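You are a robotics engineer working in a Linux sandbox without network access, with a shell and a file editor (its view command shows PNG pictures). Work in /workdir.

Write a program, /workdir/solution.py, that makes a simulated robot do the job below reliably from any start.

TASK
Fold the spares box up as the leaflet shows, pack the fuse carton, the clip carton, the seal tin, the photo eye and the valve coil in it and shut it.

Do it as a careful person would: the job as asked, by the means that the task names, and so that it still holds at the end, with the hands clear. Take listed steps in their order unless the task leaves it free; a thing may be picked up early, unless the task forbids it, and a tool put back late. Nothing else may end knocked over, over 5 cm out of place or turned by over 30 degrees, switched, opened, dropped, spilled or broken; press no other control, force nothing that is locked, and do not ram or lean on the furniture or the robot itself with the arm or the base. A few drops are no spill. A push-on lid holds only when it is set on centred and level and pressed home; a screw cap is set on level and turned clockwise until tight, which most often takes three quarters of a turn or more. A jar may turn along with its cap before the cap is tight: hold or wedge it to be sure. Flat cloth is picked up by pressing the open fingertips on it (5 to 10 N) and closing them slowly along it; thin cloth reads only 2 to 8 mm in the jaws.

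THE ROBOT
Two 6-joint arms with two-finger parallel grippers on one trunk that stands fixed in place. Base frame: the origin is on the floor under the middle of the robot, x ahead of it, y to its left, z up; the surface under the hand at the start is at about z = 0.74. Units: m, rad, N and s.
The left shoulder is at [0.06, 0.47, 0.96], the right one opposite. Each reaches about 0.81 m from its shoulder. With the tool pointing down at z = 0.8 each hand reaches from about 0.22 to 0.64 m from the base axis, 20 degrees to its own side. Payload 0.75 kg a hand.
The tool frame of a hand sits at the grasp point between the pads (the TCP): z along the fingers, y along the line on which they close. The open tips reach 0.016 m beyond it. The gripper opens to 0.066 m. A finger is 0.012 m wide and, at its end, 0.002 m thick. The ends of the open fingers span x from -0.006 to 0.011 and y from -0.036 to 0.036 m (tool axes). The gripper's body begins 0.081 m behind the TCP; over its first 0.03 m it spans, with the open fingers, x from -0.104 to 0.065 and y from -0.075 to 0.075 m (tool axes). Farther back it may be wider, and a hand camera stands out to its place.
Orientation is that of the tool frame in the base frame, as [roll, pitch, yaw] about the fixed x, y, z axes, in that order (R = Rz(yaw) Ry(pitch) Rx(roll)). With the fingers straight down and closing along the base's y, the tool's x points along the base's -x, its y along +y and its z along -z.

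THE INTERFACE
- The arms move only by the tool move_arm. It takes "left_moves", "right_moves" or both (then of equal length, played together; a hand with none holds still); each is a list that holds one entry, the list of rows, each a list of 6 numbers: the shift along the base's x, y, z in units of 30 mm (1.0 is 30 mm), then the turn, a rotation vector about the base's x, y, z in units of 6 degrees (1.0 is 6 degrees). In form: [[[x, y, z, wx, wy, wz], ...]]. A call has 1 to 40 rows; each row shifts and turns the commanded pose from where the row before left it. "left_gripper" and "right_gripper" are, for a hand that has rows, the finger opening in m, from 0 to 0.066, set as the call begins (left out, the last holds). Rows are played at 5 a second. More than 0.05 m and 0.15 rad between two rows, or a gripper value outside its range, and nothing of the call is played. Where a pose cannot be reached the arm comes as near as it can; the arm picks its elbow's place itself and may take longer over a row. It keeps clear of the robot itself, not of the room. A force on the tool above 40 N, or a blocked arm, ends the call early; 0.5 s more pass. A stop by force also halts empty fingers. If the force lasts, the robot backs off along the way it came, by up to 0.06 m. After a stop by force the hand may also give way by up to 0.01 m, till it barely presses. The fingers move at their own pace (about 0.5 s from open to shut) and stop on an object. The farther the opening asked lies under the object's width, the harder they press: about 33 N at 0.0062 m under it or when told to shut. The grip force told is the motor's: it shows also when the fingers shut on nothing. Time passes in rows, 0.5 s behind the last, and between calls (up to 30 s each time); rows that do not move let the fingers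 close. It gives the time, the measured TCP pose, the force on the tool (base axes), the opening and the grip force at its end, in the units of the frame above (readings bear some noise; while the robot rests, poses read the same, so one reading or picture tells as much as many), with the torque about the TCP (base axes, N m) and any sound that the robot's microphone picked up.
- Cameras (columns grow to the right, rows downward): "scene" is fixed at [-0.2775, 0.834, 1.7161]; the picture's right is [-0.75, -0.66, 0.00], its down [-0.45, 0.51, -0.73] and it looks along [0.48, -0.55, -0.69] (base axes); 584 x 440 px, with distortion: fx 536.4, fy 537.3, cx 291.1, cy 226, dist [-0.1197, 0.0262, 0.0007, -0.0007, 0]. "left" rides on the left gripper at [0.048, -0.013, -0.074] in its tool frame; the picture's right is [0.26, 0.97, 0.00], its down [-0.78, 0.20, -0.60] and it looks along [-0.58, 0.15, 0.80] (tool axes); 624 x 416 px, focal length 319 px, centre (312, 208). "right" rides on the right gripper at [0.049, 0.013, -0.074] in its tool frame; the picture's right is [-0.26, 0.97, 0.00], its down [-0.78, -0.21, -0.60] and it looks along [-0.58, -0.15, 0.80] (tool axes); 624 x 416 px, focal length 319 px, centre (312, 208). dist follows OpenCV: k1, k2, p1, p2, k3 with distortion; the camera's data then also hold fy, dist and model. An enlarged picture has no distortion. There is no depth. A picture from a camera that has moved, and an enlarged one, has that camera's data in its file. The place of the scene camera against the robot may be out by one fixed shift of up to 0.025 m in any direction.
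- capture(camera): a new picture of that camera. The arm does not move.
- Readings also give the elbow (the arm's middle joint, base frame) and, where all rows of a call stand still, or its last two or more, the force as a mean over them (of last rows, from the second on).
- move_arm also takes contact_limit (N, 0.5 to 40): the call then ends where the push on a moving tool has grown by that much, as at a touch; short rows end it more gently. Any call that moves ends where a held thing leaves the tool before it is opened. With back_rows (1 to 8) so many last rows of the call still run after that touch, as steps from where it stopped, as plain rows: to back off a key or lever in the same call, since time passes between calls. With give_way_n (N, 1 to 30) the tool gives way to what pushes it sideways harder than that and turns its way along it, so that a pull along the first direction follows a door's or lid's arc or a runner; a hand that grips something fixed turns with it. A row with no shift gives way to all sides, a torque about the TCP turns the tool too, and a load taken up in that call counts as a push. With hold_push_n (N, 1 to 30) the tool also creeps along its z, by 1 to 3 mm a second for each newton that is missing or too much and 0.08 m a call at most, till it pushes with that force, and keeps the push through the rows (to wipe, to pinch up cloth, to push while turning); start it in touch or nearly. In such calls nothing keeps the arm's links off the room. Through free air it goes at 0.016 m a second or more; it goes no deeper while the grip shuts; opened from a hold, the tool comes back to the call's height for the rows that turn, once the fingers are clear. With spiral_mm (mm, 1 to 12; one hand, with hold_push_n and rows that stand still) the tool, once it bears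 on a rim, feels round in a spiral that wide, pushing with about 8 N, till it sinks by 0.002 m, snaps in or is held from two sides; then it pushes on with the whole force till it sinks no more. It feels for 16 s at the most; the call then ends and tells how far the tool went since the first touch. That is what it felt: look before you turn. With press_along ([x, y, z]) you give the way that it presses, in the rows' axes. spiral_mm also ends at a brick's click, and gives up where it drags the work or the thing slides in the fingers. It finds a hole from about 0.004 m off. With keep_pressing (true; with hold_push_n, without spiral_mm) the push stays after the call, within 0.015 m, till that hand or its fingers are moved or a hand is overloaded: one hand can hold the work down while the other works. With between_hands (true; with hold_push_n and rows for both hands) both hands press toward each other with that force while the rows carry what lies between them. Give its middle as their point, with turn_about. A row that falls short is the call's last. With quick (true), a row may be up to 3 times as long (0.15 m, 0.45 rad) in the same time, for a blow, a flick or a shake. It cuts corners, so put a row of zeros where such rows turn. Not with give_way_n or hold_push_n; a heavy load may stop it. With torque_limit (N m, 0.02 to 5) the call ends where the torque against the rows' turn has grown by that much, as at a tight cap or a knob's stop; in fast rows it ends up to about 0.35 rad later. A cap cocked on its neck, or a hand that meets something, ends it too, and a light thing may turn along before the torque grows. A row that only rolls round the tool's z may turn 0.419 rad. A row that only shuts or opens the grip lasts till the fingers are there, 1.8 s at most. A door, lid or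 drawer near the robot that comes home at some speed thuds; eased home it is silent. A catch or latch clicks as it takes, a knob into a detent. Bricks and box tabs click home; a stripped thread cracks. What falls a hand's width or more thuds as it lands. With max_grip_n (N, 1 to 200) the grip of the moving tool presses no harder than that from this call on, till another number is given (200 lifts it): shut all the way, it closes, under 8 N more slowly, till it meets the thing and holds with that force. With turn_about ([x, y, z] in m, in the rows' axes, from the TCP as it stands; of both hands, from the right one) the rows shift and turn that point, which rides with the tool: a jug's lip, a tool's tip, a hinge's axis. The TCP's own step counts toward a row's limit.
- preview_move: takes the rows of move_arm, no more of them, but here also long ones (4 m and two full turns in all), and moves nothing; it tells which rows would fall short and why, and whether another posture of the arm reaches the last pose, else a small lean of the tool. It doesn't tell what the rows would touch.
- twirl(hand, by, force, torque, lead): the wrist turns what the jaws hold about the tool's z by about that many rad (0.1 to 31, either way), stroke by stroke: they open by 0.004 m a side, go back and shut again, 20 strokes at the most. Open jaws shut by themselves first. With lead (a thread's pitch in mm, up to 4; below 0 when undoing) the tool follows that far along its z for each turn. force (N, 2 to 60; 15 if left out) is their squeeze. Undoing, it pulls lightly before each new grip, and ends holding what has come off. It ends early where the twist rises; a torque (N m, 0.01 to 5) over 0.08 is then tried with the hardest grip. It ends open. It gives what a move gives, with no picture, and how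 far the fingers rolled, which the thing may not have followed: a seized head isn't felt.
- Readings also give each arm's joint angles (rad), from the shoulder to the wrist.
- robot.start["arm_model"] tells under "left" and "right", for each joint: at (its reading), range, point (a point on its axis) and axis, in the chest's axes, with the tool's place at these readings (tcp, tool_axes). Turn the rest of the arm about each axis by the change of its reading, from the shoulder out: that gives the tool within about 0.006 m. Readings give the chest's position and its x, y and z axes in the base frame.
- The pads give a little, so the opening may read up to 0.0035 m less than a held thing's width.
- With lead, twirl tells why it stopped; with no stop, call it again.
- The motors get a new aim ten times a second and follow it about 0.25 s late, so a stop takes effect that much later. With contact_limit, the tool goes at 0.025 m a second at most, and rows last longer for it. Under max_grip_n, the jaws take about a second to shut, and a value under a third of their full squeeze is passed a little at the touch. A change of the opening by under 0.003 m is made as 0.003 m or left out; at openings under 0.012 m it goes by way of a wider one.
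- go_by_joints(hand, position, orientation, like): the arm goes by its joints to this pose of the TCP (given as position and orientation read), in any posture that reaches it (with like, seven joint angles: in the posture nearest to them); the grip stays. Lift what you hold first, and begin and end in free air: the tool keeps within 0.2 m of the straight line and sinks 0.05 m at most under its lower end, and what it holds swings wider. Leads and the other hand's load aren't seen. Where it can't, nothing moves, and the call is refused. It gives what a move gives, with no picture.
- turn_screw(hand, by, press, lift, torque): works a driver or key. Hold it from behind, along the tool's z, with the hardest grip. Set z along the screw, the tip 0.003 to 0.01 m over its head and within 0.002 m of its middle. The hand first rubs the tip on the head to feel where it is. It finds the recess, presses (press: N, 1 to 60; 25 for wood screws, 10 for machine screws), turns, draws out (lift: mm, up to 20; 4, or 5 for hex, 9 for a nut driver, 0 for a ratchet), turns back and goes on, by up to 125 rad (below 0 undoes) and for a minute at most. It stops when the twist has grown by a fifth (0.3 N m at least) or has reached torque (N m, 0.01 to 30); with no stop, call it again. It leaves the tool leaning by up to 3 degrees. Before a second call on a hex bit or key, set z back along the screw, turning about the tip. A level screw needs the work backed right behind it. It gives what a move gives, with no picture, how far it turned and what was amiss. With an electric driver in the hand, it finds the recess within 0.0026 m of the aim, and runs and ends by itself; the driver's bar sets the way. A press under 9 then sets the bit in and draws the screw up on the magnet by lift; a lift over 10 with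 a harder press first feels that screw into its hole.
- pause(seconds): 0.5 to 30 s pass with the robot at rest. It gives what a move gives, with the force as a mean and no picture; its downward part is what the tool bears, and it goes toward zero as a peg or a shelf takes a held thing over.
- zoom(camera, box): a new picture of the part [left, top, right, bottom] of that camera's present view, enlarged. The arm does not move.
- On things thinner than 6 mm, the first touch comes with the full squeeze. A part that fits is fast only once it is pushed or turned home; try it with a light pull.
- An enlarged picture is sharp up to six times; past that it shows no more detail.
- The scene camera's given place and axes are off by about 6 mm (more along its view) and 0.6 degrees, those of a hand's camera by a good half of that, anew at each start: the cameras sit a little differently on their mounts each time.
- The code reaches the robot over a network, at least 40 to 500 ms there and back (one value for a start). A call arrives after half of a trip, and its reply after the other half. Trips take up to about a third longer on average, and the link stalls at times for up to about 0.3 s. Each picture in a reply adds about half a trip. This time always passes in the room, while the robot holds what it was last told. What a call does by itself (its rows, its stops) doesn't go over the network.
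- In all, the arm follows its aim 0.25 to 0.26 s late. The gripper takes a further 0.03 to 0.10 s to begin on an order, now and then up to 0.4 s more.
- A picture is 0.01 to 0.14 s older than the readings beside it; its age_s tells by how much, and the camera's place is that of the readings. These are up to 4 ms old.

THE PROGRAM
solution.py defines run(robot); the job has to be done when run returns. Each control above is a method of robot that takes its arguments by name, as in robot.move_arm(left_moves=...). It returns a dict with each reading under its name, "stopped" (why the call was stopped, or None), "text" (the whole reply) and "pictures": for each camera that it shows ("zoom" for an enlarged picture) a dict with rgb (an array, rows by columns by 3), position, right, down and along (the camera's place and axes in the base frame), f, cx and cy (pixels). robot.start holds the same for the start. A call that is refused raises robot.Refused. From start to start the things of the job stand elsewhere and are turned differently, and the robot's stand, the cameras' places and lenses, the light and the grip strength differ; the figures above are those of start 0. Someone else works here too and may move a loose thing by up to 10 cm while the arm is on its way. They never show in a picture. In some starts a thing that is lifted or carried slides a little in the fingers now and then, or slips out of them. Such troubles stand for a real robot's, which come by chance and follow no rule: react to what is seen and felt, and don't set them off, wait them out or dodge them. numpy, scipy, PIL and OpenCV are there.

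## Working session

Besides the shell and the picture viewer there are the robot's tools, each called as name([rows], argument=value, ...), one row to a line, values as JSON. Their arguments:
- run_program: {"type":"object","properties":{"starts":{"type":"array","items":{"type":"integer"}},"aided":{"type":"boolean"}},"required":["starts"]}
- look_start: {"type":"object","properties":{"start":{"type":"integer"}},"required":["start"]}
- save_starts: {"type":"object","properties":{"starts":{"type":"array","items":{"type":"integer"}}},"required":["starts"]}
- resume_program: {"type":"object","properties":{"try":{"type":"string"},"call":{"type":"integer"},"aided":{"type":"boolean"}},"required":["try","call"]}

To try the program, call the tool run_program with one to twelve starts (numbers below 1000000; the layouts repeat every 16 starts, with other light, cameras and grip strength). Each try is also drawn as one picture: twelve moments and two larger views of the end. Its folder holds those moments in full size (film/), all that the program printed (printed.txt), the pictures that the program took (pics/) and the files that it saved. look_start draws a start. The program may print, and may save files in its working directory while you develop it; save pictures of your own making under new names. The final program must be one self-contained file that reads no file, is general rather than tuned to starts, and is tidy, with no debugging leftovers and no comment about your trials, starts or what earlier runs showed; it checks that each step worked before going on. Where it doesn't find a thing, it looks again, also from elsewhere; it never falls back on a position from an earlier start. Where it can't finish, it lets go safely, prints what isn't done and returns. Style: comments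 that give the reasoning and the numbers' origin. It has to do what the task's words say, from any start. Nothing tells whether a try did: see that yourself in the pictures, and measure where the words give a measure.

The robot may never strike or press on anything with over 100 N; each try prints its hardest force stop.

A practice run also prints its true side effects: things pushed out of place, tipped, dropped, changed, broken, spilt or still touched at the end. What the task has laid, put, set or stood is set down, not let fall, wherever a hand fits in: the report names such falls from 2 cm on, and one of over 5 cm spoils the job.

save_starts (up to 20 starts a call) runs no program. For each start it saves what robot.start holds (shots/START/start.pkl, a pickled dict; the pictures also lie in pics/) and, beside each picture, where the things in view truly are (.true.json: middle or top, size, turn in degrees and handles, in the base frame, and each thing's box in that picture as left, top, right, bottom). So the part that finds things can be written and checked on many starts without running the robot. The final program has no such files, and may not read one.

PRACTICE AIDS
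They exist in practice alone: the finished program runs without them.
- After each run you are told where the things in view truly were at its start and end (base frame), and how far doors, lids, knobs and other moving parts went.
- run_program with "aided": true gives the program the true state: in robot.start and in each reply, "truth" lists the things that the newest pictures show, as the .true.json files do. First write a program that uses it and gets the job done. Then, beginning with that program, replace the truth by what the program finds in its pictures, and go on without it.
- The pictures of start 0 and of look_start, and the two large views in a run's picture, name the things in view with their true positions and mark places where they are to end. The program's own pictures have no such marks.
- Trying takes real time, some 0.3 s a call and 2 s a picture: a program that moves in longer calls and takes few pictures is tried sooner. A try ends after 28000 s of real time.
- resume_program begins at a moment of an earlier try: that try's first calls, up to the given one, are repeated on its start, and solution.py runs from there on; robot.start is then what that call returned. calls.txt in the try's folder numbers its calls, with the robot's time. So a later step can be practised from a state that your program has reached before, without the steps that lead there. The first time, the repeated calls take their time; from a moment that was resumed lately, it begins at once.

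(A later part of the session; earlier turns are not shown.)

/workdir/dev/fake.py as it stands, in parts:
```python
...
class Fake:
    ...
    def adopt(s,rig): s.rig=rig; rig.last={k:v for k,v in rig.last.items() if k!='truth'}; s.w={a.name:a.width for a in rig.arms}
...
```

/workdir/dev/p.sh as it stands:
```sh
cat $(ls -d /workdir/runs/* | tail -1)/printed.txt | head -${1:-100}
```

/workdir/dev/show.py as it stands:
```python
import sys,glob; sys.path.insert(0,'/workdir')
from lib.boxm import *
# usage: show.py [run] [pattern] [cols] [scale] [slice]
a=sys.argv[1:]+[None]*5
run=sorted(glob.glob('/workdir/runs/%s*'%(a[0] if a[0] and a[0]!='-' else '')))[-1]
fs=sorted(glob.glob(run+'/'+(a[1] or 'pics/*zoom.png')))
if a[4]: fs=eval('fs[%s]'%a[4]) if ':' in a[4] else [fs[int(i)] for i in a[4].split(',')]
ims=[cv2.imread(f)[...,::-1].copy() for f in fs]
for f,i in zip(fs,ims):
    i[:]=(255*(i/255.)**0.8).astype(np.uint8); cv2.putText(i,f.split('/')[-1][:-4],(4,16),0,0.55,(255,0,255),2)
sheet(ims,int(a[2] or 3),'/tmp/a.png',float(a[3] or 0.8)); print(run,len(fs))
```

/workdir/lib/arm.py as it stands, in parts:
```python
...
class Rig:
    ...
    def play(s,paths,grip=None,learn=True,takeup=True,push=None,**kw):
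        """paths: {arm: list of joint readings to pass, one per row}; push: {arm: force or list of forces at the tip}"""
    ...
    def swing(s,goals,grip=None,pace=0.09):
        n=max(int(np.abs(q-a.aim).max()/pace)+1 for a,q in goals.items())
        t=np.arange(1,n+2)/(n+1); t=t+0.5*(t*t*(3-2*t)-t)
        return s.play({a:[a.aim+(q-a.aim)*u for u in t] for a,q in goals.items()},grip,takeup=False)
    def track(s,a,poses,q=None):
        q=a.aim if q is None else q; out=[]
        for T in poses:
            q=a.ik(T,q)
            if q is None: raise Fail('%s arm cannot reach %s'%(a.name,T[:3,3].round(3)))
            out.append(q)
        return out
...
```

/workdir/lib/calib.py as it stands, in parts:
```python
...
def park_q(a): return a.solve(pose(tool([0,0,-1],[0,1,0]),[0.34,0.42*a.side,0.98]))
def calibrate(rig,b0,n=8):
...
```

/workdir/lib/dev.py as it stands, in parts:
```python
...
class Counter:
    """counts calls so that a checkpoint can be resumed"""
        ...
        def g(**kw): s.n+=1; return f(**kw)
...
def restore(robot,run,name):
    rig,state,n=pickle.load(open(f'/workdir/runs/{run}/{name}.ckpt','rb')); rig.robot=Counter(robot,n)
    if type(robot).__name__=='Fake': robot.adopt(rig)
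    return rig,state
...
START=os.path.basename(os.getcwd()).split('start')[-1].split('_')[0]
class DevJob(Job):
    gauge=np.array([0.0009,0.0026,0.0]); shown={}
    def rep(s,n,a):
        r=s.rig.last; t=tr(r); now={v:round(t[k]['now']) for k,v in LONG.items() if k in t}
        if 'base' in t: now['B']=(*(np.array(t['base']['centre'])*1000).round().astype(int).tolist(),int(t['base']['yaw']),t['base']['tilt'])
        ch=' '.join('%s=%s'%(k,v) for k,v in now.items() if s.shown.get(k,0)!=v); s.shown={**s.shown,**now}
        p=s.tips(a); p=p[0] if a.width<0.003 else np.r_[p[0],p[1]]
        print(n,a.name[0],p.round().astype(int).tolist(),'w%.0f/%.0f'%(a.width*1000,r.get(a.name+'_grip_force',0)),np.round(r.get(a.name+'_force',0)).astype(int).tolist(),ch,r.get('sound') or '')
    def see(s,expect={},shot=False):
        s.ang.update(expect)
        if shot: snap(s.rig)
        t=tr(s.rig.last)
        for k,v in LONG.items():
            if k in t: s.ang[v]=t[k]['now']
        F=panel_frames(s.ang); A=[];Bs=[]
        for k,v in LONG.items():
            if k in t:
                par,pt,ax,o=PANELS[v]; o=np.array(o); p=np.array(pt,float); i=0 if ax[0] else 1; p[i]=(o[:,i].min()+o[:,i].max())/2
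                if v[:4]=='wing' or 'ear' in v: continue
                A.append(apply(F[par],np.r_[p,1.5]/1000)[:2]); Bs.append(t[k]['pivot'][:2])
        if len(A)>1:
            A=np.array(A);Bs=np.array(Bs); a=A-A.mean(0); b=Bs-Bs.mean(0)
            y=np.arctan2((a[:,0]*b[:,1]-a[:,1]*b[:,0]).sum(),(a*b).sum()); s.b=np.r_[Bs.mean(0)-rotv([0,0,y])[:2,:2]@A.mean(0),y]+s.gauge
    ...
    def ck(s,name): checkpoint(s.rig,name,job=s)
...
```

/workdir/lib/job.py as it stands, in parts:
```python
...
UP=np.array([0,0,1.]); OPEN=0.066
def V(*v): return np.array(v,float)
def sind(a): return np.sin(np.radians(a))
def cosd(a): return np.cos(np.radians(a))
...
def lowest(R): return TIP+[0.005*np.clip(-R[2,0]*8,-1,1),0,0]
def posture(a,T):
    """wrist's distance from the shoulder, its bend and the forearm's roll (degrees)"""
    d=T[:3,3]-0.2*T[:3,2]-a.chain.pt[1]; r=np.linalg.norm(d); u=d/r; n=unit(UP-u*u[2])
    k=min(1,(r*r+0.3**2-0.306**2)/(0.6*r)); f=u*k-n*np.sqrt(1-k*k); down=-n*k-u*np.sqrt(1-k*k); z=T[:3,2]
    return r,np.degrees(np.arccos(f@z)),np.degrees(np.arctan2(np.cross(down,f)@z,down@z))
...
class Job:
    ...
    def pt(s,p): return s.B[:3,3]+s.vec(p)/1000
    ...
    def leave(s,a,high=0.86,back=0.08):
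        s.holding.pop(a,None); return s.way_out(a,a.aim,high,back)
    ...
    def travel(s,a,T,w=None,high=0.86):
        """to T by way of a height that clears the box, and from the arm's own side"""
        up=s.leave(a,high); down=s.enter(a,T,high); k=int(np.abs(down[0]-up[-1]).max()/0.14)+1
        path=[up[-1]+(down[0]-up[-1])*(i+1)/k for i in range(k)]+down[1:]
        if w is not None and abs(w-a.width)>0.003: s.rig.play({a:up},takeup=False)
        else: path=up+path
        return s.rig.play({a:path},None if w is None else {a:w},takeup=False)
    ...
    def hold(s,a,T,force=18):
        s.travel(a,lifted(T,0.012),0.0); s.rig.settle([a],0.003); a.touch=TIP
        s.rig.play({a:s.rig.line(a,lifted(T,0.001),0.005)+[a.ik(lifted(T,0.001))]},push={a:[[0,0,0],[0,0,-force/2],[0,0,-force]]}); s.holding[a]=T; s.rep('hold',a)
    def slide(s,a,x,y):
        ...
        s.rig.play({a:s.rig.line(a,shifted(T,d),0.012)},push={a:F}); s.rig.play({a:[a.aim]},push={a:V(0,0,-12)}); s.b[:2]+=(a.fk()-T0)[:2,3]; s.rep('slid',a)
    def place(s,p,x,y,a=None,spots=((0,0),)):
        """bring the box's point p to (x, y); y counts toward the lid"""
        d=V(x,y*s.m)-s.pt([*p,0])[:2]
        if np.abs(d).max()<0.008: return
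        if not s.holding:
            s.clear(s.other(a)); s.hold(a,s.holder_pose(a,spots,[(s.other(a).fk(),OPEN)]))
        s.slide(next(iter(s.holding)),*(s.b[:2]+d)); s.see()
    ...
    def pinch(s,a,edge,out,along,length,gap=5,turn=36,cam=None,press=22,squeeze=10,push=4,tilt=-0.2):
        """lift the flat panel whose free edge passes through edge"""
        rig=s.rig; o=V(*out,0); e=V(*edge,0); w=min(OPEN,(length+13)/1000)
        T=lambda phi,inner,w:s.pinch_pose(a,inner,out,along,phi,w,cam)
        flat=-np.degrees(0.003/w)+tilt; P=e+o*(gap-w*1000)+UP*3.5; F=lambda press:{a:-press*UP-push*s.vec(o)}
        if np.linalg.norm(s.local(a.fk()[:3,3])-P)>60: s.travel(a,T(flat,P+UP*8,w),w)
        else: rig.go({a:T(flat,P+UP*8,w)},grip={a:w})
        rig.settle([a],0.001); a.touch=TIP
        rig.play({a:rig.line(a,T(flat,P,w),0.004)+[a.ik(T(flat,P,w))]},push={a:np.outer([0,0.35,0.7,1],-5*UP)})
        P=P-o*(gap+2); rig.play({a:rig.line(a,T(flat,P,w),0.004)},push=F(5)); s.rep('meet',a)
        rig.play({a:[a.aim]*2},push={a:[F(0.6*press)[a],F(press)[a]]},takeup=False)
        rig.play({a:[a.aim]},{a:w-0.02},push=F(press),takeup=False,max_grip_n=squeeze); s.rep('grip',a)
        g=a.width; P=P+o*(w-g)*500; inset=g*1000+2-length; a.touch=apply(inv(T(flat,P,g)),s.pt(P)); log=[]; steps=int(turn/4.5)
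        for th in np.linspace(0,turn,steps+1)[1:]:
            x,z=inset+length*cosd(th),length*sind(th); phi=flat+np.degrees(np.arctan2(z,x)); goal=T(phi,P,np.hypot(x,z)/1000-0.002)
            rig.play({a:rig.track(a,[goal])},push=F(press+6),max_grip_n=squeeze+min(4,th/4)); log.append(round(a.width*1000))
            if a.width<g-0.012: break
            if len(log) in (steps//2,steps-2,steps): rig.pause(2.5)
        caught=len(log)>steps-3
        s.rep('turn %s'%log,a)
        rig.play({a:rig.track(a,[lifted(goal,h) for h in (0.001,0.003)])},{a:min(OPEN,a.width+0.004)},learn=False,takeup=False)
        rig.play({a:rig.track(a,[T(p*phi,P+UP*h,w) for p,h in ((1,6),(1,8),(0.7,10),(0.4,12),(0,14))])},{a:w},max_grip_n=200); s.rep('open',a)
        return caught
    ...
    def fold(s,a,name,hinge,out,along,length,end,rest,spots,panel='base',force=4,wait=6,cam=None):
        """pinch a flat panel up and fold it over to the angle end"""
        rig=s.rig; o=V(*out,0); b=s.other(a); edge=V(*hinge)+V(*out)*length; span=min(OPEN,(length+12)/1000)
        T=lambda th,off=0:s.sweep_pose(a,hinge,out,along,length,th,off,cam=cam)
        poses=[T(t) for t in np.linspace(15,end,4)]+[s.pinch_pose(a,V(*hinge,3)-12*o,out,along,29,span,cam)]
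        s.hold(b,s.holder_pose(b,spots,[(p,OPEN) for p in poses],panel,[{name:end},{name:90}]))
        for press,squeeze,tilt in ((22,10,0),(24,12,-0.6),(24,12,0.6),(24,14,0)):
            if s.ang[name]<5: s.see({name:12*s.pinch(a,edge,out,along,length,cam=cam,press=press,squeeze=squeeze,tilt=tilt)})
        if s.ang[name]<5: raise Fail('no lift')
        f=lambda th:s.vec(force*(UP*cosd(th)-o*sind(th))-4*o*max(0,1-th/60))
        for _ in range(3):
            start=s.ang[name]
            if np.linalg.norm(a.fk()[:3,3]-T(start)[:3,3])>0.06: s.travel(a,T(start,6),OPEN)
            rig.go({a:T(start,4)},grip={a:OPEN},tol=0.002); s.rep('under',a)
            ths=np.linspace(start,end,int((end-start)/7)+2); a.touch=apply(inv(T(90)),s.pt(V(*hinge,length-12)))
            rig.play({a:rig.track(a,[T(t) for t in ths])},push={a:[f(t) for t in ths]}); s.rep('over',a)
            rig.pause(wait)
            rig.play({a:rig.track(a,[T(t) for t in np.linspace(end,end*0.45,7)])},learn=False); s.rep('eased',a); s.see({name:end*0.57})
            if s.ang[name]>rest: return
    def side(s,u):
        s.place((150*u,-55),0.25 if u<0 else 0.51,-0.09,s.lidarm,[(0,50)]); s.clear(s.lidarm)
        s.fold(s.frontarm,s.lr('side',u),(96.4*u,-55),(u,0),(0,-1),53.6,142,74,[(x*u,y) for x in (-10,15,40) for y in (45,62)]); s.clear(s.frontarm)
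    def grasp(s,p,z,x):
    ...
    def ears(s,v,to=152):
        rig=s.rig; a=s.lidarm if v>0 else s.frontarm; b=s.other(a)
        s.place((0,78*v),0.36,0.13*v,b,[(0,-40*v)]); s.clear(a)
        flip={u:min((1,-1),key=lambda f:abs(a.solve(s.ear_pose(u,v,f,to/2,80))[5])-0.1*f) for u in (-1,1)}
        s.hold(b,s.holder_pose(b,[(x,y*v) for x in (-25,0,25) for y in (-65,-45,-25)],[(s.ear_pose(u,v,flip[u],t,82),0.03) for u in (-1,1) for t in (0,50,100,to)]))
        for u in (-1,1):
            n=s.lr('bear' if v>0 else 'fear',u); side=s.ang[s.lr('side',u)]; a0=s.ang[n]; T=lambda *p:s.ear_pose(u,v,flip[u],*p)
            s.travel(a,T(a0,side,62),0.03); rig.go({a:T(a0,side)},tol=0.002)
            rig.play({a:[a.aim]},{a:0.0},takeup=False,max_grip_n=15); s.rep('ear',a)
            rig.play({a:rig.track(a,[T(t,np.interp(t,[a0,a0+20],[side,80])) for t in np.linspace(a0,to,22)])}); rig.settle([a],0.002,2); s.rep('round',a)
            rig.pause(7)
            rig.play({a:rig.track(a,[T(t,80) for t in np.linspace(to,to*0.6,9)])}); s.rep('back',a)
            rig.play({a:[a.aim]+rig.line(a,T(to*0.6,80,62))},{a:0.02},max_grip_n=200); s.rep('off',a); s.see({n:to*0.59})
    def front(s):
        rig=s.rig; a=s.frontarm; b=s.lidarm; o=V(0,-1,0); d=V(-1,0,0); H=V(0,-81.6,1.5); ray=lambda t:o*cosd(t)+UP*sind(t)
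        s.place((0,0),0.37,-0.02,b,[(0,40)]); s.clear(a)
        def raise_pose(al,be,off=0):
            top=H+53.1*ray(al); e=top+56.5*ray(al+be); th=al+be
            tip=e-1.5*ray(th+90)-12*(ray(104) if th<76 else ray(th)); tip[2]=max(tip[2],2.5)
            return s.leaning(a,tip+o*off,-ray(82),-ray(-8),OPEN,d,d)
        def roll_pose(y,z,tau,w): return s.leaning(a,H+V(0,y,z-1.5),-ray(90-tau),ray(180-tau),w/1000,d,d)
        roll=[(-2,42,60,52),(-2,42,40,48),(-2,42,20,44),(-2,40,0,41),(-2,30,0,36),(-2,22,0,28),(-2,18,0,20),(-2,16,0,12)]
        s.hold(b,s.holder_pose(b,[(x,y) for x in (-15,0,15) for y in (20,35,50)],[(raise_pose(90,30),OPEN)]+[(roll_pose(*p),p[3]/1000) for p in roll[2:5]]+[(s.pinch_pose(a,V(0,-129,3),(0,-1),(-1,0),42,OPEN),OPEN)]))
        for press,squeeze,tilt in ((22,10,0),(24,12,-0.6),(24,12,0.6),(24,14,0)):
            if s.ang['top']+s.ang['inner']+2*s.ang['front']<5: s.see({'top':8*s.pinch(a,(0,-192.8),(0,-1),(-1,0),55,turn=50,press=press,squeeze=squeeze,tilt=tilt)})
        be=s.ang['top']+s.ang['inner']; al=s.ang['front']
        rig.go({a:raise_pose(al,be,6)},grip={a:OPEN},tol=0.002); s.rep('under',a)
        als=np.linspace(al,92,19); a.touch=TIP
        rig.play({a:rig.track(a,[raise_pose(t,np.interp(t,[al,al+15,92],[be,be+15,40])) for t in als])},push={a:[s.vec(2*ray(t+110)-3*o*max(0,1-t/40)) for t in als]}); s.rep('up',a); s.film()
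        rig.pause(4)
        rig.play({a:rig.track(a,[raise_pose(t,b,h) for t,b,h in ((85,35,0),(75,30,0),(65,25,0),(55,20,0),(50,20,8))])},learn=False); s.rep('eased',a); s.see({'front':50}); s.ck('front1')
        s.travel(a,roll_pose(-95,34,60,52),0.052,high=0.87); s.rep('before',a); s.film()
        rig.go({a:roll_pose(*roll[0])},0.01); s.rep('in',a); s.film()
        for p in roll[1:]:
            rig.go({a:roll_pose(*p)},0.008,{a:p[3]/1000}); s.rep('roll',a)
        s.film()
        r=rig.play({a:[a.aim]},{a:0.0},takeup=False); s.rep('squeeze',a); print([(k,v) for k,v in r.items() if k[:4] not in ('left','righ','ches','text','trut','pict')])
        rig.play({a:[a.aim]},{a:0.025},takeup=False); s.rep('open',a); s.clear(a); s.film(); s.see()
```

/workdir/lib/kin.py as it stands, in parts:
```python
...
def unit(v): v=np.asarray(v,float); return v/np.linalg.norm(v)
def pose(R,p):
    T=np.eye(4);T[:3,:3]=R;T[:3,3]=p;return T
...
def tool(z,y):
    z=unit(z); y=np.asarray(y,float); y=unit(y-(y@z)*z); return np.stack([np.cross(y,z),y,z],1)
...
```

View /tmp/a.png

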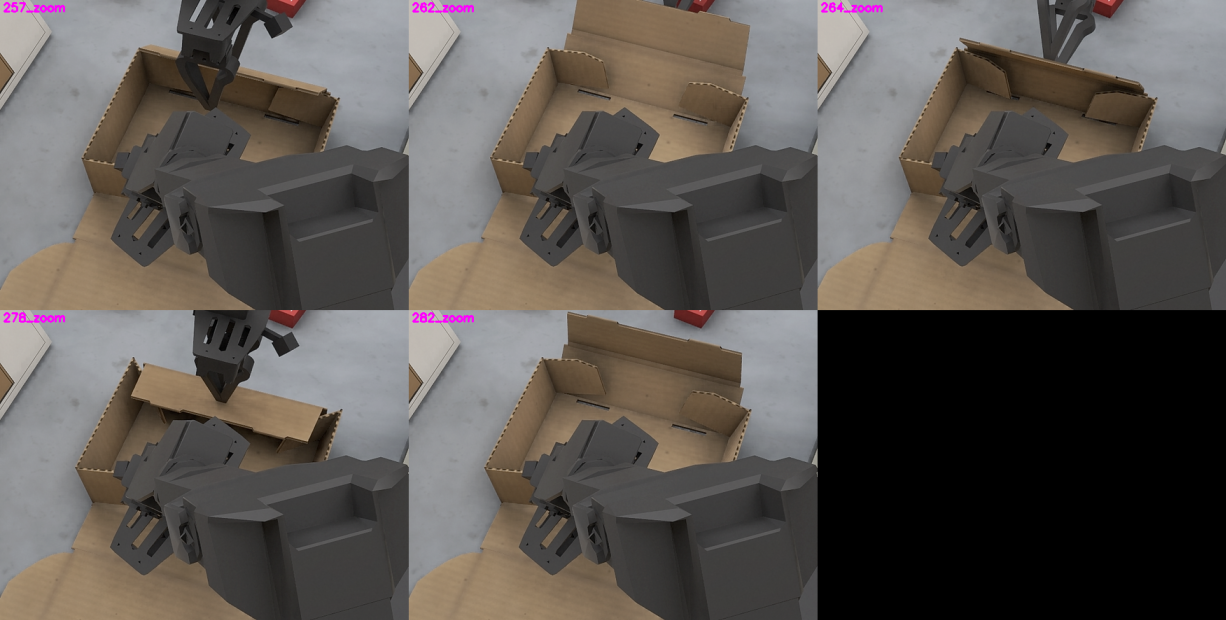

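```bash
cd /workdir
grep -H -E "14[0-9]\.?[0-9]?\b" runs/01[4-9]*/printed.txt runs/02[0-3]*/printed.txt | grep -i -E "side|ang" | cut -c1-230 | tail -8; grep -E "sound|click|Sound" -r runs/036_start2/calls.txt | head -3; tail -3 runs/036_start2/calls.txt | cut -c1-200
```

```text
runs/018_start2/printed.txt:turn l [-98, 50, 5, -141, 51, 36] w53/7 [-8, 10, 26] sideL=42
runs/018_start2/printed.txt:back l [-99, 49, 10, -144, 50, 5] w45/0 [2, -5, -3] sideL=5 back=1 wingL=1 B=(398, -12, 748, 3, 4)
runs/018_start2/printed.txt:under l [-84, 49, 16, -149, 48, 4] w66/0 [2, -3, 9] sideL=0
234 486.7 s move_arm
235 488.5 s move_arm
236 488.6 s zoom
```

```bash
cd /workdir; grep -H -E "149|14[5-8]" runs/01[0-7]*/printed.txt | grep -v -E "\[.*14[5-9].*\].*w[0-9]" | cut -c1-260 | tail -12; sed -n 1,200p runs/016_start2/printed.txt | cut -c1-200 | tail -22
```

```text
runs/010_start2/printed.txt:(-120, 0) [-146.9   15.4    1.3] [-14.1, 14.1, 10.0] [-47.   9. -12. -18. -11.  26.] B[399, -8, 741] 3 t0 
runs/010_start2/printed.txt:(-120, 5) [-145.4   15.     2.9] [-7.4, 1.7, -2.1] [-48.  -1.  -5.  -9. -12.   6.] B[401, -9, 741] 3 t0 sL=1
runs/010_start2/printed.txt:(-120, 10) [-145.    13.9    5. ] [-5.5, -2.6, -5.8] [-48.  -7.  -5.  -8.   0.   9.] B[401, -9, 741] 3 t0 sL=2
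runs/011_start2/printed.txt:grip in [-90.3  24.6   4. ] out [-145.4   24.4    1.6] w 55.1 9.1 [-3.9, 6.7, 9.5] B[402, -12, 741] 3 t0 
runs/012_start2/printed.txt:grip in [-84.8  22.2   4.5] out [-145.4   20.9    1.8] w 60.7 9.0 [-4.0, 7.6, 25.0] B[401, -15, 741] 3 t0 
runs/012_start2/printed.txt:0 in [-87.  22.   4.] out [-145.8   21.2    3.3] w 58.8 9.2 [-6.6, 10.4, 20.6] B[402, -15, 741] 3 t0 sL=2
runs/014_start2/printed.txt:grip in [-88.7  40.4   4.8] out [-149.8   40.6    2.7] w 61.1 9.1 [-2.3, 2.6, 19.8] B[397, -9, 741] 2 t0 
runs/015_start2/printed.txt:open in [-96.4  40.8   5.6] out [-146.1   38.7   44.1] w 62.9 0.0 [0.5, -1.3, -2.4] B[394, -10, 742] 2 t0 sL=16
runs/015_start2/printed.txt:open in [-98.2  32.7   6.8] out [-147.2   32.1   43.2] w 61.1 0.1 [-6.0, 6.1, 1.4] B[396, -16, 742] 3 t0 sL=24
runs/017_start2/printed.txt:wait [-74.9  41.1  39.4] [-7.  4.  1.] t148.4 B[398, -14, 741] 2 t0 sL=121
runs/017_start2/printed.txt:fold 150 [-60.5  39.3  28.1] [-10.  10.  16.] t265.1 B[399, -13, 741] 2 t0 sL=145 feL=-21 beL=-21
runs/017_start2/printed.txt:wait [-60.5  39.3  28.1] [-8.  8.  9.] t275.7 B[399, -14, 741] 2 t0 sL=149 feL=-39 beL=-38
hold out [-141.3   39.    11.3] R [ 29.7 -45.7   4.5] w 65.9 [ 2. -5. -3.] [-3. -3. 30.] t137.0 B[397, -14, 741] 3 t0 sL=24
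CKPT 016_start2 held call 72 t 137.0
fold 70 out [-109.5   38.8   40.3] R [ 29.4 -45.8   4.3] w 65.9 [-3. -1. -6.] [-3. -4. 26.] t139.1 B[397, -14, 741] 3 t0 sL=72
back out [-139.5   39.4   13.4] R [ 29.7 -45.5   4.6] w 65.9 [ 0. -1.  3.] [-3. -4. 28.] t141.1 B[397, -14, 741] 3 t0 sL=34
fold 70 out [-106.9   41.2   39.2] R [ 29.7 -45.5   4.6] w 65.9 [-4. -0. -7.] [-3. -4. 27.] t143.3 B[397, -14, 741] 3 t0 sL=75
wait out [-106.9   41.2   39.2] R [ 29.7 -45.5   4.6] w 65.9 [-2.  0. -5.] [-2. -4. 28.] t153.8 B[398, -14, 741] 2 t0 sL=79
back out [-140.2   39.7   13.1] R [ 30.3 -45.6   5. ] w 65.9 [ 1. -1.  2.] [-3. -4. 28.] t155.8 B[398, -14, 741] 2 t0 sL=45
fold 90 out [-94.8  40.6  43.4] R [ 30.3 -45.6   5. ] w 65.9 [-8.  7.  0.] [-1. -2. 28.] t158.7 B[398, -14, 741] 2 t0 sL=92
back out [-137.5   39.5   17.7] R [ 30.3 -45.6   5. ] w 65.9 [ 0. -0.  2.] [-3. -5. 28.] t160.7 B[398, -14, 741] 2 t0 sL=48
fold 115 out [-76.8  40.9  39.4] R [ 30.3 -45.6   5. ] w 65.9 [-8.  6.  2.] [-1. -3. 26.] t163.8 B[398, -14, 741] 2 t0 sL=118
back out [-132.5   38.7   25.6] R [ 30.3 -45.6   5. ] w 65.9 [ 0. -2.  2.] [-2. -3. 29.] t165.8 B[398, -14, 741] 2 t0 sL=59
fold 115 out [-76.3  41.4  40.3] R [ 30.  -45.9   3.9] w 65.9 [-7.  6.  2.] [-2. -3. 27.] t168.8 B[398, -14, 741] 2 t0 sL=118
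wait out [-76.3  41.4  40.3] R [ 30.  -45.9   3.9] w 65.9 [-5.  3.  1.] [-2. -2. 28.] t179.3 B[398, -13, 741] 2 t0 sL=120
back out [-132.9   39.5   26.2] R [ 30.  -45.9   3.9] w 65.9 [ 0. -2.  2.] [-1. -3. 28.] t181.3 B[398, -13, 741] 2 t0 sL=70
wait out [-132.9   39.5   26.2] R [ 30.  -45.9   3.9] w 65.9 [-0.  0.  0.] [-2. -2. 27.] t201.9 B[398, -13, 741] 2 t0 sL=70
```

```bash
cd /workdir; python - <<'EOF'
s=open('lib/job.py').read()
s=s.replace("53.6,142,74,[(x*u","53.6,151,84,[(x*u").replace("a0=s.ang[n]; T=lambda *p:s.ear_pose","a0=max(0,s.ang[n]); T=lambda *p:s.ear_pose")
s=s.replace("s.travel(a,T(a0,side,62),0.03)","s.travel(a,T(a0,side,62),0.04)").replace("[side,80]","[side,84]").replace("T(t,80)","T(t,84)").replace("T(to*0.6,80,62)","T(to*0.6,84,62)")
s=s.replace("            if s.ang[name]>rest: return\n","            if s.ang[name]>rest: return\n            end+=min(6,(rest+3-s.ang[name])/0.6)\n")
s=s.replace("""            rig.go({a:roll_pose(*p)},0.008,{a:p[3]/1000}); s.rep('roll',a)
""","""            r=rig.go({a:roll_pose(*p)},0.008,{a:p[3]/1000}); s.rep('roll',a)
            if r['stopped']: break
""")
s=s.replace("s.rep('meet',a)","s.rep('.meet',a)").replace("s.rep('grip',a)","s.rep('.grip',a)").replace("s.rep('open',a)","s.rep('.open',a)").replace("s.rep('under',a)","s.rep('.under',a)").replace("s.rep('ear',a)","s.rep('.ear',a)").replace("s.rep('back',a)","s.rep('.back',a)").replace("s.rep('hold',a)","s.rep('.hold',a)")
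open('lib/job.py','w').write(s)
s=open('lib/dev.py').read()
s=s.replace("def see(s,expect={},shot=False):","def see(s,expect={},shot=True):").replace("""    def rep(s,n,a):
""","""    verbose=False
    def rep(s,n,a):
        if n[0]=='.' and not s.verbose: return
""").replace(",ch,r.get('sound') or '')",",ch,*[v for k,v in r.items() if 'sound' in k or 'hear' in k])")
open('lib/dev.py','w').write(s)
EOF
cat > solution.py <<'EOF'
import sys; sys.path.insert(0,'/workdir')
from lib.dev import *
def run(robot):
    rig,st=restore(robot,'007_start2','cal'); j=DevJob(rig,st['b']); j.see()
    j.side(-1); j.side(1); j.ck('sides')
    j.ears(-1); j.ears(1); j.ck('bears')
    j.front(); j.ck('front')
EOF
python dev/fake.py | grep -E '!!|Err|sim|Fail'
```

```text
Err Fail('right arm cannot reach [ 0.366 -0.001  0.769]') [('run', 6), ('ears', 161), ('hold', 84), ('travel', 60), ('enter', 56)]
```

resume_program(try="007_start2", call=51, aided=true)

```text
start 2: the program ran to its end; ended at 514 s after 212 calls; force stops 2, the hardest at 49 N; side effects: kit carton is still touched; picture: runs/037_start2/film.png
truly, at the start (base frame, m): spares box middle [0.397, -0.009, 0.741], turned 2.0 degrees; fuse carton middle [0.383, -0.287, 0.75], turned -97.0 degrees; spares box inside top [0.397, -0.008, 0.743], turned 2.0 degrees; clip carton middle [0.562, 0.375, 0.75], turned 79.0 degrees; seal tin middle [0.538, -0.311, 0.749], turned -177.0 degrees; photo eye middle [0.584, -0.224, 0.75], turned 178.0 degrees; valve coil middle [0.451, 0.382, 0.751], turned 46.0 degrees; spares box left front ear middle [0.279, -0.122, 0.741], turned to -0.0 degrees (shut 90.0, open 0.0); spares box wall top middle [0.403, -0.147, 0.741], turned to -0.0 degrees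 (shut 90.0, open 0.0); spares box front wall middle [0.402, -0.117, 0.741], turned to -0.0 degrees (shut 90.0, open 0.0); spares box inner wall middle [0.404, -0.177, 0.741], turned to -0.0 degrees (shut 90.0, open 0.0); spares box left back ear middle [0.27, 0.093, 0.741], turned to 0.0 degrees (shut 90.0, open 0.0); spares box left side middle [0.274, -0.014, 0.741], turned to 0.0 degrees (shut 90.0, open 0.0); spares box back wall middle [0.393, 0.099, 0.741], turned to -0.0 degrees (shut 90.0, open 0.0); spares box left lid wing middle [0.276, 0.2, 0.741], turned to 0.0 degrees (shut 90.0, open 0.0); spares box lid middle [0.388, 0.202, 0.741], turned to 0.0 degrees (shut 90.0, open 0.0)
truly, at the end (base frame, m): spares box middle [0.377, -0.027, 0.741], turned 4.0 degrees; fuse carton middle [0.383, -0.287, 0.75], turned -97.0 degrees; clip carton middle [0.562, 0.375, 0.75], turned 79.0 degrees; seal tin middle [0.538, -0.311, 0.749], turned -177.0 degrees; photo eye middle [0.584, -0.224, 0.75], turned 178.0 degrees; valve coil middle [0.451, 0.382, 0.751], turned 46.0 degrees; spares box back wall middle [0.369, 0.081, 0.742], turned to 0.0 degrees (shut 90.0, open 0.0); spares box right back ear middle [0.442, 0.056, 0.772], turned to 89.6 degrees (shut 90.0, open 0.0); spares box inner wall middle [0.384, -0.136, 0.817], turned to 18.4 degrees (shut 90.0, open 0.0); spares box wall top middle [0.384, -0.14, 0.788], turned to 28.3 degrees (shut 90.0, open 0.0); spares box right side middle [0.476, -0.02, 0.768], turned to 82.3 degrees (shut 90.0, open 0.0); spares box left side middle [0.277, -0.034, 0.768], turned to 82.4 degrees (shut 90.0, open 0.0); spares box front wall middle [0.383, -0.124, 0.763], turned to 53.4 degrees (shut 90.0, open 0.0); spares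 box left front ear middle [0.311, -0.11, 0.772], turned to 89.4 degrees (shut 90.0, open 0.0); spares box lid middle [0.362, 0.184, 0.742], turned to -0.0 degrees (shut 90.0, open 0.0); spares box right front ear middle [0.453, -0.1, 0.772], turned to 90.3 degrees (shut 90.0, open 0.0)
truly, parts that move: spares box left front ear turns from 90 (shut) to 0 (open) degrees: -0 at the start, -34 to 151.8 on the way, 89.4 at the end; spares box wall top turns from 90 (shut) to 0 (open) degrees: -0 at the start, -1.5 to 56.8 on the way, 28.3 at the end; spares box front wall turns from 90 (shut) to 0 (open) degrees: -0 at the start, -0.1 to 94.1 on the way, 53.4 at the end; spares box inner wall turns from 90 (shut) to 0 (open) degrees: -0 at the start, -0.2 to 39 on the way, 18.4 at the end; spares box left back ear turns from 90 (shut) to 0 (open) degrees: 0 at the start, -34 to 152 on the way, 89.9 at the end; spares box left side turns from 90 (shut) to 0 (open) degrees: 0 at the start, 0 to 148.4 on the way, 82.4 at the end; spares box back wall turns from 90 (shut) to 0 (open) degrees: -0 at the start, -0.1 to 0.3 on the way, 0 at the end; spares box left lid wing turns from 90 (shut) to 0 (open) degrees: 0 at the start, 0 to 0 on the way, 0 at the end
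 24.26]
round r [-77, -40, 32] w2/16 [5, 9, -3] sideL=82 fearL=151 B=(360, -57, 741, -2, 0)
off r [-66, -88, 64, -66, -67, 64] w20/0 [0, 0, -4] sideL=83 fearL=89 B=(360, -59, 741, -1, 0)
round r [78, -38, 30] w2/17 [-7, -8, 1] fearR=152
off r [62, -69, 66, 62, -89, 66] w20/0 [0, 1, -5] sideR=84 fearR=90
slid l [24, 66, 4] w0/26 [4, -4, 4] B=(369, 36, 741, 5, 0)
  holder margin 10 [  4. -64.   4.] [  0.49  40.31 -13.08]
round l [-78, 38, 31] w2/17 [-3, 5, 4] sideL=86 bearL=152 B=(369, 37, 741, 5, 0)
off l [-62, 69, 65, -62, 89, 65] w20/0 [2, -1, -4] sideL=85 bearL=90 B=(370, 37, 741, 5, 0)
round l [77, 39, 30] w2/17 [9, -9, -1] bearR=152 front=1
off l [64, 90, 68, 64, 70, 68] w20/0 [0, 0, -4] sideR=83 bearR=90
CKPT 037_start2 bears call 209 t None
slid r [-2, -66, 3] w0/26 [2, 2, 7] front=0 B=(371, -21, 741, 4, 0)
  holder margin 5 [ 5. 48.  4.] [ 0.44 23.4  51.61]
turn [66, 66, 65, 65, 64, 64, 63, 63, 59, 53] r [1, -139, 3, 1, -182, 35] w53/11 [-4, -13, 31] top=8 inner=33 B=(372, -24, 741, 4, 0)
STOPPED stopped in row 1 (right hand): the force on the tool passed its limit at 49 N (the readings are from after the stop); the commanded pose is now the measured one
  idle [-2.2, 2.1, 6.1] [-6.3, 10.8, 25.1]
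up r [2, 12, 96, 2, -53, 87] w66/1 [-6, -11, 2] sideL=84 fearL=104 fearR=101 front=92 top=14 inner=31 B=(375, -26, 741, 4, 0)
eased r [2, -81, 92, 2, -146, 82] w66/0 [5, 5, -2] fearL=89 fearR=90 front=50 top=1 inner=15 B=(376, -26, 741, 4, 0)
CKPT 037_start2 front1 call 247 t None
before r [-2, -149, 81, -2, -174, 36] w52/0 [-5, -1, 2] B=(376, -27, 741, 4, 0)
in r [4, -64, 82, 4, -90, 38] w51/0 [-4, -7, 4] fearL=108 fearR=105 front=92 top=11 inner=26
roll r [6, -50, 74, 6, -86, 44] w47/0 [1, -4, -1] sideR=82 fearL=122 fearR=126 front=94 top=28 inner=32
roll r [3, -42, 62, 3, -83, 46] w44/0 [-2, -6, 6] fearL=119 fearR=124 top=51
roll r [3, -42, 60, 4, -81, 60] w40/0 [-11, -18, 28] sideL=81 fearL=120 fearR=126 top=48 inner=37
STOPPED stopped in row 3 (right hand): the force on the tool passed its limit at 48 N (the readings are from after the stop); the commanded pose is now the measured one
  idle [-2.3, 1.6, 5.6] [-2.3, 4.5, 20.1]
roll r [4, -42, 61, 4, -77, 60] w35/0 [-2, -3, 4] sideR=81 fearL=119 fearR=122 top=49 inner=38 B=(377, -27, 741, 4, 0)
squeeze r [2, -57, 61] w0/25 [6, 7, 7] sideR=82 fearL=106 fearR=108 front=86 top=56 inner=37
[('stopped', None), ('clock', 511.5), ('stops so far', '2, the hardest at 49 N')]
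CKPT 037_start2 front call 263 t None
```

```bash
cd /workdir; sh dev/p.sh 30 | grep -v margin; python dev/show.py - 'pics/*zoom.png' 3 0.7 -5:
```

```text
slid l [-1, 53, 4] w0/26 [-5, 7, 17] B=(400, -29, 741, 2, 0)
turn [65, 65, 64, 64, 64, 63, 62, 62] r [-139, -58, 31, -83, -58, 4] w62/12 [-9, -6, 32] sideL=36 B=(402, -30, 741, 2, 0)
over r [-63, -56, 27, 2, -56, 36] w66/0 [-10, -11, 18] sideL=144 fearL=-17 bearL=-17 B=(403, -30, 741, 2, 0)
eased r [-114, -55, 38, -49, -55, 47] w66/0 [3, 6, -4] sideL=87 fearL=-15 bearL=-15
slid l [11, 64, 5] w0/25 [0, 1, 8] sideL=86 B=(359, -44, 741, 4, 0)
turn [64, 64, 64, 63, 48] r [82, -57, 3, 128, -57, 15] w48/0 [1, -2, 21] sideR=2 B=(357, -47, 741, 2, 0)
turn [62, 62, 62, 61, 61, 60, 50] r [89, -61, 4, 136, -61, 22] w50/16 [12, 8, 22] sideR=25 B=(352, -50, 741, -1, 0)
over r [-1, -54, 37, 65, -54, 29] w66/0 [3, 1, 11] sideR=138 fearR=-5 bearR=-5 B=(349, -52, 741, -2, 0)
eased r [51, -56, 49, 116, -56, 40] w66/0 [-6, -6, 1] sideR=83 fearR=0 bearR=0
over r [0, -53, 37, 65, -54, 29] w66/0 [4, 2, 13] sideR=141 fearR=-10 bearR=-10
eased r [49, -56, 52, 114, -56, 43] w66/0 [-6, -5, 1] sideR=86 fearR=-8 bearR=-8
CKPT 037_start2 sides call 153 t 289.2
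slid l [-10, 65, 4] w0/25 [-4, 3, 16] sideR=85 B=(360, -55, 741, -3, 0)
round r [-77, -40, 32] w2/16 [5, 9, -3] sideL=82 fearL=151 B=(360, -57, 741, -2, 0)
off r [-66, -88, 64, -66, -67, 64] w20/0 [0, 0, -4] sideL=83 fearL=89 B=(360, -59, 741, -1, 0)
round r [78, -38, 30] w2/17 [-7, -8, 1] fearR=152
off r [62, -69, 66, 62, -89, 66] w20/0 [0, 1, -5] sideR=84 fearR=90
slid l [24, 66, 4] w0/26 [4, -4, 4] B=(369, 36, 741, 5, 0)
round l [-78, 38, 31] w2/17 [-3, 5, 4] sideL=86 bearL=152 B=(369, 37, 741, 5, 0)
off l [-62, 69, 65, -62, 89, 65] w20/0 [2, -1, -4] sideL=85 bearL=90 B=(370, 37, 741, 5, 0)
round l [77, 39, 30] w2/17 [9, -9, -1] bearR=152 front=1
off l [64, 90, 68, 64, 70, 68] w20/0 [0, 0, -4] sideR=83 bearR=90
CKPT 037_start2 bears call 209 t None
slid r [-2, -66, 3] w0/26 [2, 2, 7] front=0 B=(371, -21, 741, 4, 0)
/workdir/runs/037_start2 5
```

```bash
cd /workdir
head -c 400 dev/start_poses.json; echo; python - <<'EOF'
s=open('lib/job.py').read()
s=s.replace("for h in (0.001,0.003)])},{a:min(OPEN,a.width+0.004)},learn=False,takeup=False)","for h in (0.001,0.003)])},learn=False,takeup=False)")
s=s.replace("[side,84]","[side,89]").replace("T(t,84)","T(t,89)").replace("T(to*0.6,84,62)","T(to*0.6,89,62)")
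s=s.replace("""            if a.width<g-0.012: break
""","""            press-=max(0,rig.last.get(a.name+'_force',[0]*3)[2]-27)
            if a.width<g-0.012: break
""")
s=s.replace("    def place(s,p,x,y","""    def press_pose(s,a,P):
        \"\"\"shut fingertips at P, the hand leaning toward its shoulder as far as the reach asks\"\"\"
        h=unit((P-a.chain.pt[1])*[1,1,0])
        def f(tilt):
            R=tool(h*sind(tilt)-UP*cosd(tilt),np.cross(UP,h)); return pose(R,P-R@lowest(R))
        tilts=np.arange(5,61,5); return f(np.interp(-0.53,[-posture(a,f(t))[0] for t in tilts],tilts))
    def square(s,x,y,spots):
        \"\"\"both hands press the blank and turn it square to the robot\"\"\"
        rig=s.rig; b0=s.b.copy(); b1=V(x,y*s.m,np.pi*np.round(b0[2]/np.pi)); arms=(s.frontarm,s.lidarm)
        def at(t,h):
            s.b=b0+(b1-b0)*t; out={a:s.press_pose(a,s.pt([*p,h])) for a,p in zip(arms,spots)}; s.b=b0.copy(); return out
        for a in arms: s.hold(a,at(0,3)[a],10)
        n=int(max(np.linalg.norm(at(1,3)[a][:3,3]-at(0,3)[a][:3,3]) for a in arms)/0.008)+2; steps=[at((k+1)/n,4) for k in range(n)]
        rig.play({a:rig.track(a,[T[a] for T in steps]) for a in arms},push={a:-11*UP+3*unit(steps[-1][a][:3,3]-steps[0][a][:3,3]) for a in arms})
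        s.b=b1; rig.play({a:s.leave(a) for a in arms},takeup=False); s.see(); s.rep('square',a)
    def place(s,p,x,y""")
open('lib/job.py','w').write(s)
s=open('lib/dev.py').read()
s+='''def begin(robot):
    if type(robot).__name__=='Fake':
        rig=Rig(Counter(robot)); robot.adopt(rig)
    else: rig=Rig(Counter(robot))
    b0=json.load(open('/workdir/dev/start_poses.json'))[str(int(START)%16)][:3]
    if type(robot).__name__=='Fake': rig.swing({a:park_q(a) for a in rig.arms}); return DevJob(rig,b0),rig
    j=DevJob(rig,calibrate(rig,b0)); j.gauge=np.zeros(3); b=j.b.copy(); j.see(); g=b-j.b; g[2]=(g[2]+np.pi)%(2*np.pi)-np.pi; j.gauge=g; j.b=b; print('gauge',(g*1000).round(1)); j.ck('cal'); return j,rig
'''
open('lib/dev.py','w').write(s)
EOF
cat > solution.py <<'EOF'
import sys; sys.path.insert(0,'/workdir')
from lib.dev import *
def run(robot):
    j,rig=begin(robot)
    j.square(0.40,-0.035,[(0,-110),(0,110)])
    j.side(-1); j.side(1); j.ck('sides')
EOF
for s in 0 1 4 7 9 12; do python dev/fake.py $s | grep -E '!!|Err|sim|Fail'; done
```

```text
[[0.3687583480135052, 0.07598315064693711, -0.47294610309801444], [0.40216384398687505, 0.022054699000433827, -0.1517371471911522], [0.3971987592285477, -0.009285546132935843, 0.04254447293079688], [0.3712649005887366, 0.03228224851923353, -0.0533857383601043], [0.41121374438274144, 0.04935685524933292, -2.708230303055825], [0.40692885263490564, 0.0079792401402458, -0.13439449952371077], [0.365454
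Err TypeError('list indices must be integers or slices, not str') [('run', 4), ('begin', 60)]
Err TypeError('list indices must be integers or slices, not str') [('run', 4), ('begin', 60)]
Err TypeError('list indices must be integers or slices, not str') [('run', 4), ('begin', 60)]
Err TypeError('list indices must be integers or slices, not str') [('run', 4), ('begin', 60)]
Err TypeError('list indices must be integers or slices, not str') [('run', 4), ('begin', 60)]
Err TypeError('list indices must be integers or slices, not str') [('run', 4), ('begin', 60)]
```

```bash
cd /workdir; sed -i "s/\[str(int(START)%16)\]/[int(START)%16]/" lib/dev.py; python -c "
import json,numpy as np
for i,p in enumerate(json.load(open('dev/start_poses.json'))): print(i,np.round(p[:2],3),round(np.degrees(p[2])),end=' | ')"; echo; for s in 0 1 4 7 9 12; do python dev/fake.py $s | grep -E '!!|Err|sim|Fail'; done
```

```text
0 [0.369 0.076] -27 | 1 [0.402 0.022] -9 | 2 [ 0.397 -0.009] 2 | 3 [0.371 0.032] -3 | 4 [0.411 0.049] -155 | 5 [0.407 0.008] -8 | 6 [ 0.365 -0.115] 5 | 7 [ 0.433 -0.065] 9 | 8 [ 0.398 -0.128] 33 | 9 [ 0.331 -0.058] -3 | 10 [0.478 0.029] -17 | 11 [ 0.346 -0.123] -7 | 12 [ 0.377 -0.006] -9 | 13 [ 0.462 -0.147] 5 | 14 [0.397 0.041] 33 | 15 [ 0.374 -0.047] -3 | 
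  !! hands 5
sim 129 s, 69 calls, cpu 2.6 s
  !! hands 5
sim 127 s, 69 calls, cpu 2.3 s
  !! hands 3
  !! hands 5
sim 127 s, 69 calls, cpu 2.3 s
  !! hands 5
sim 127 s, 69 calls, cpu 2.0 s
  !! hands 5
sim 128 s, 69 calls, cpu 2.2 s
  !! hands 5
sim 126 s, 69 calls, cpu 2.2 s
```

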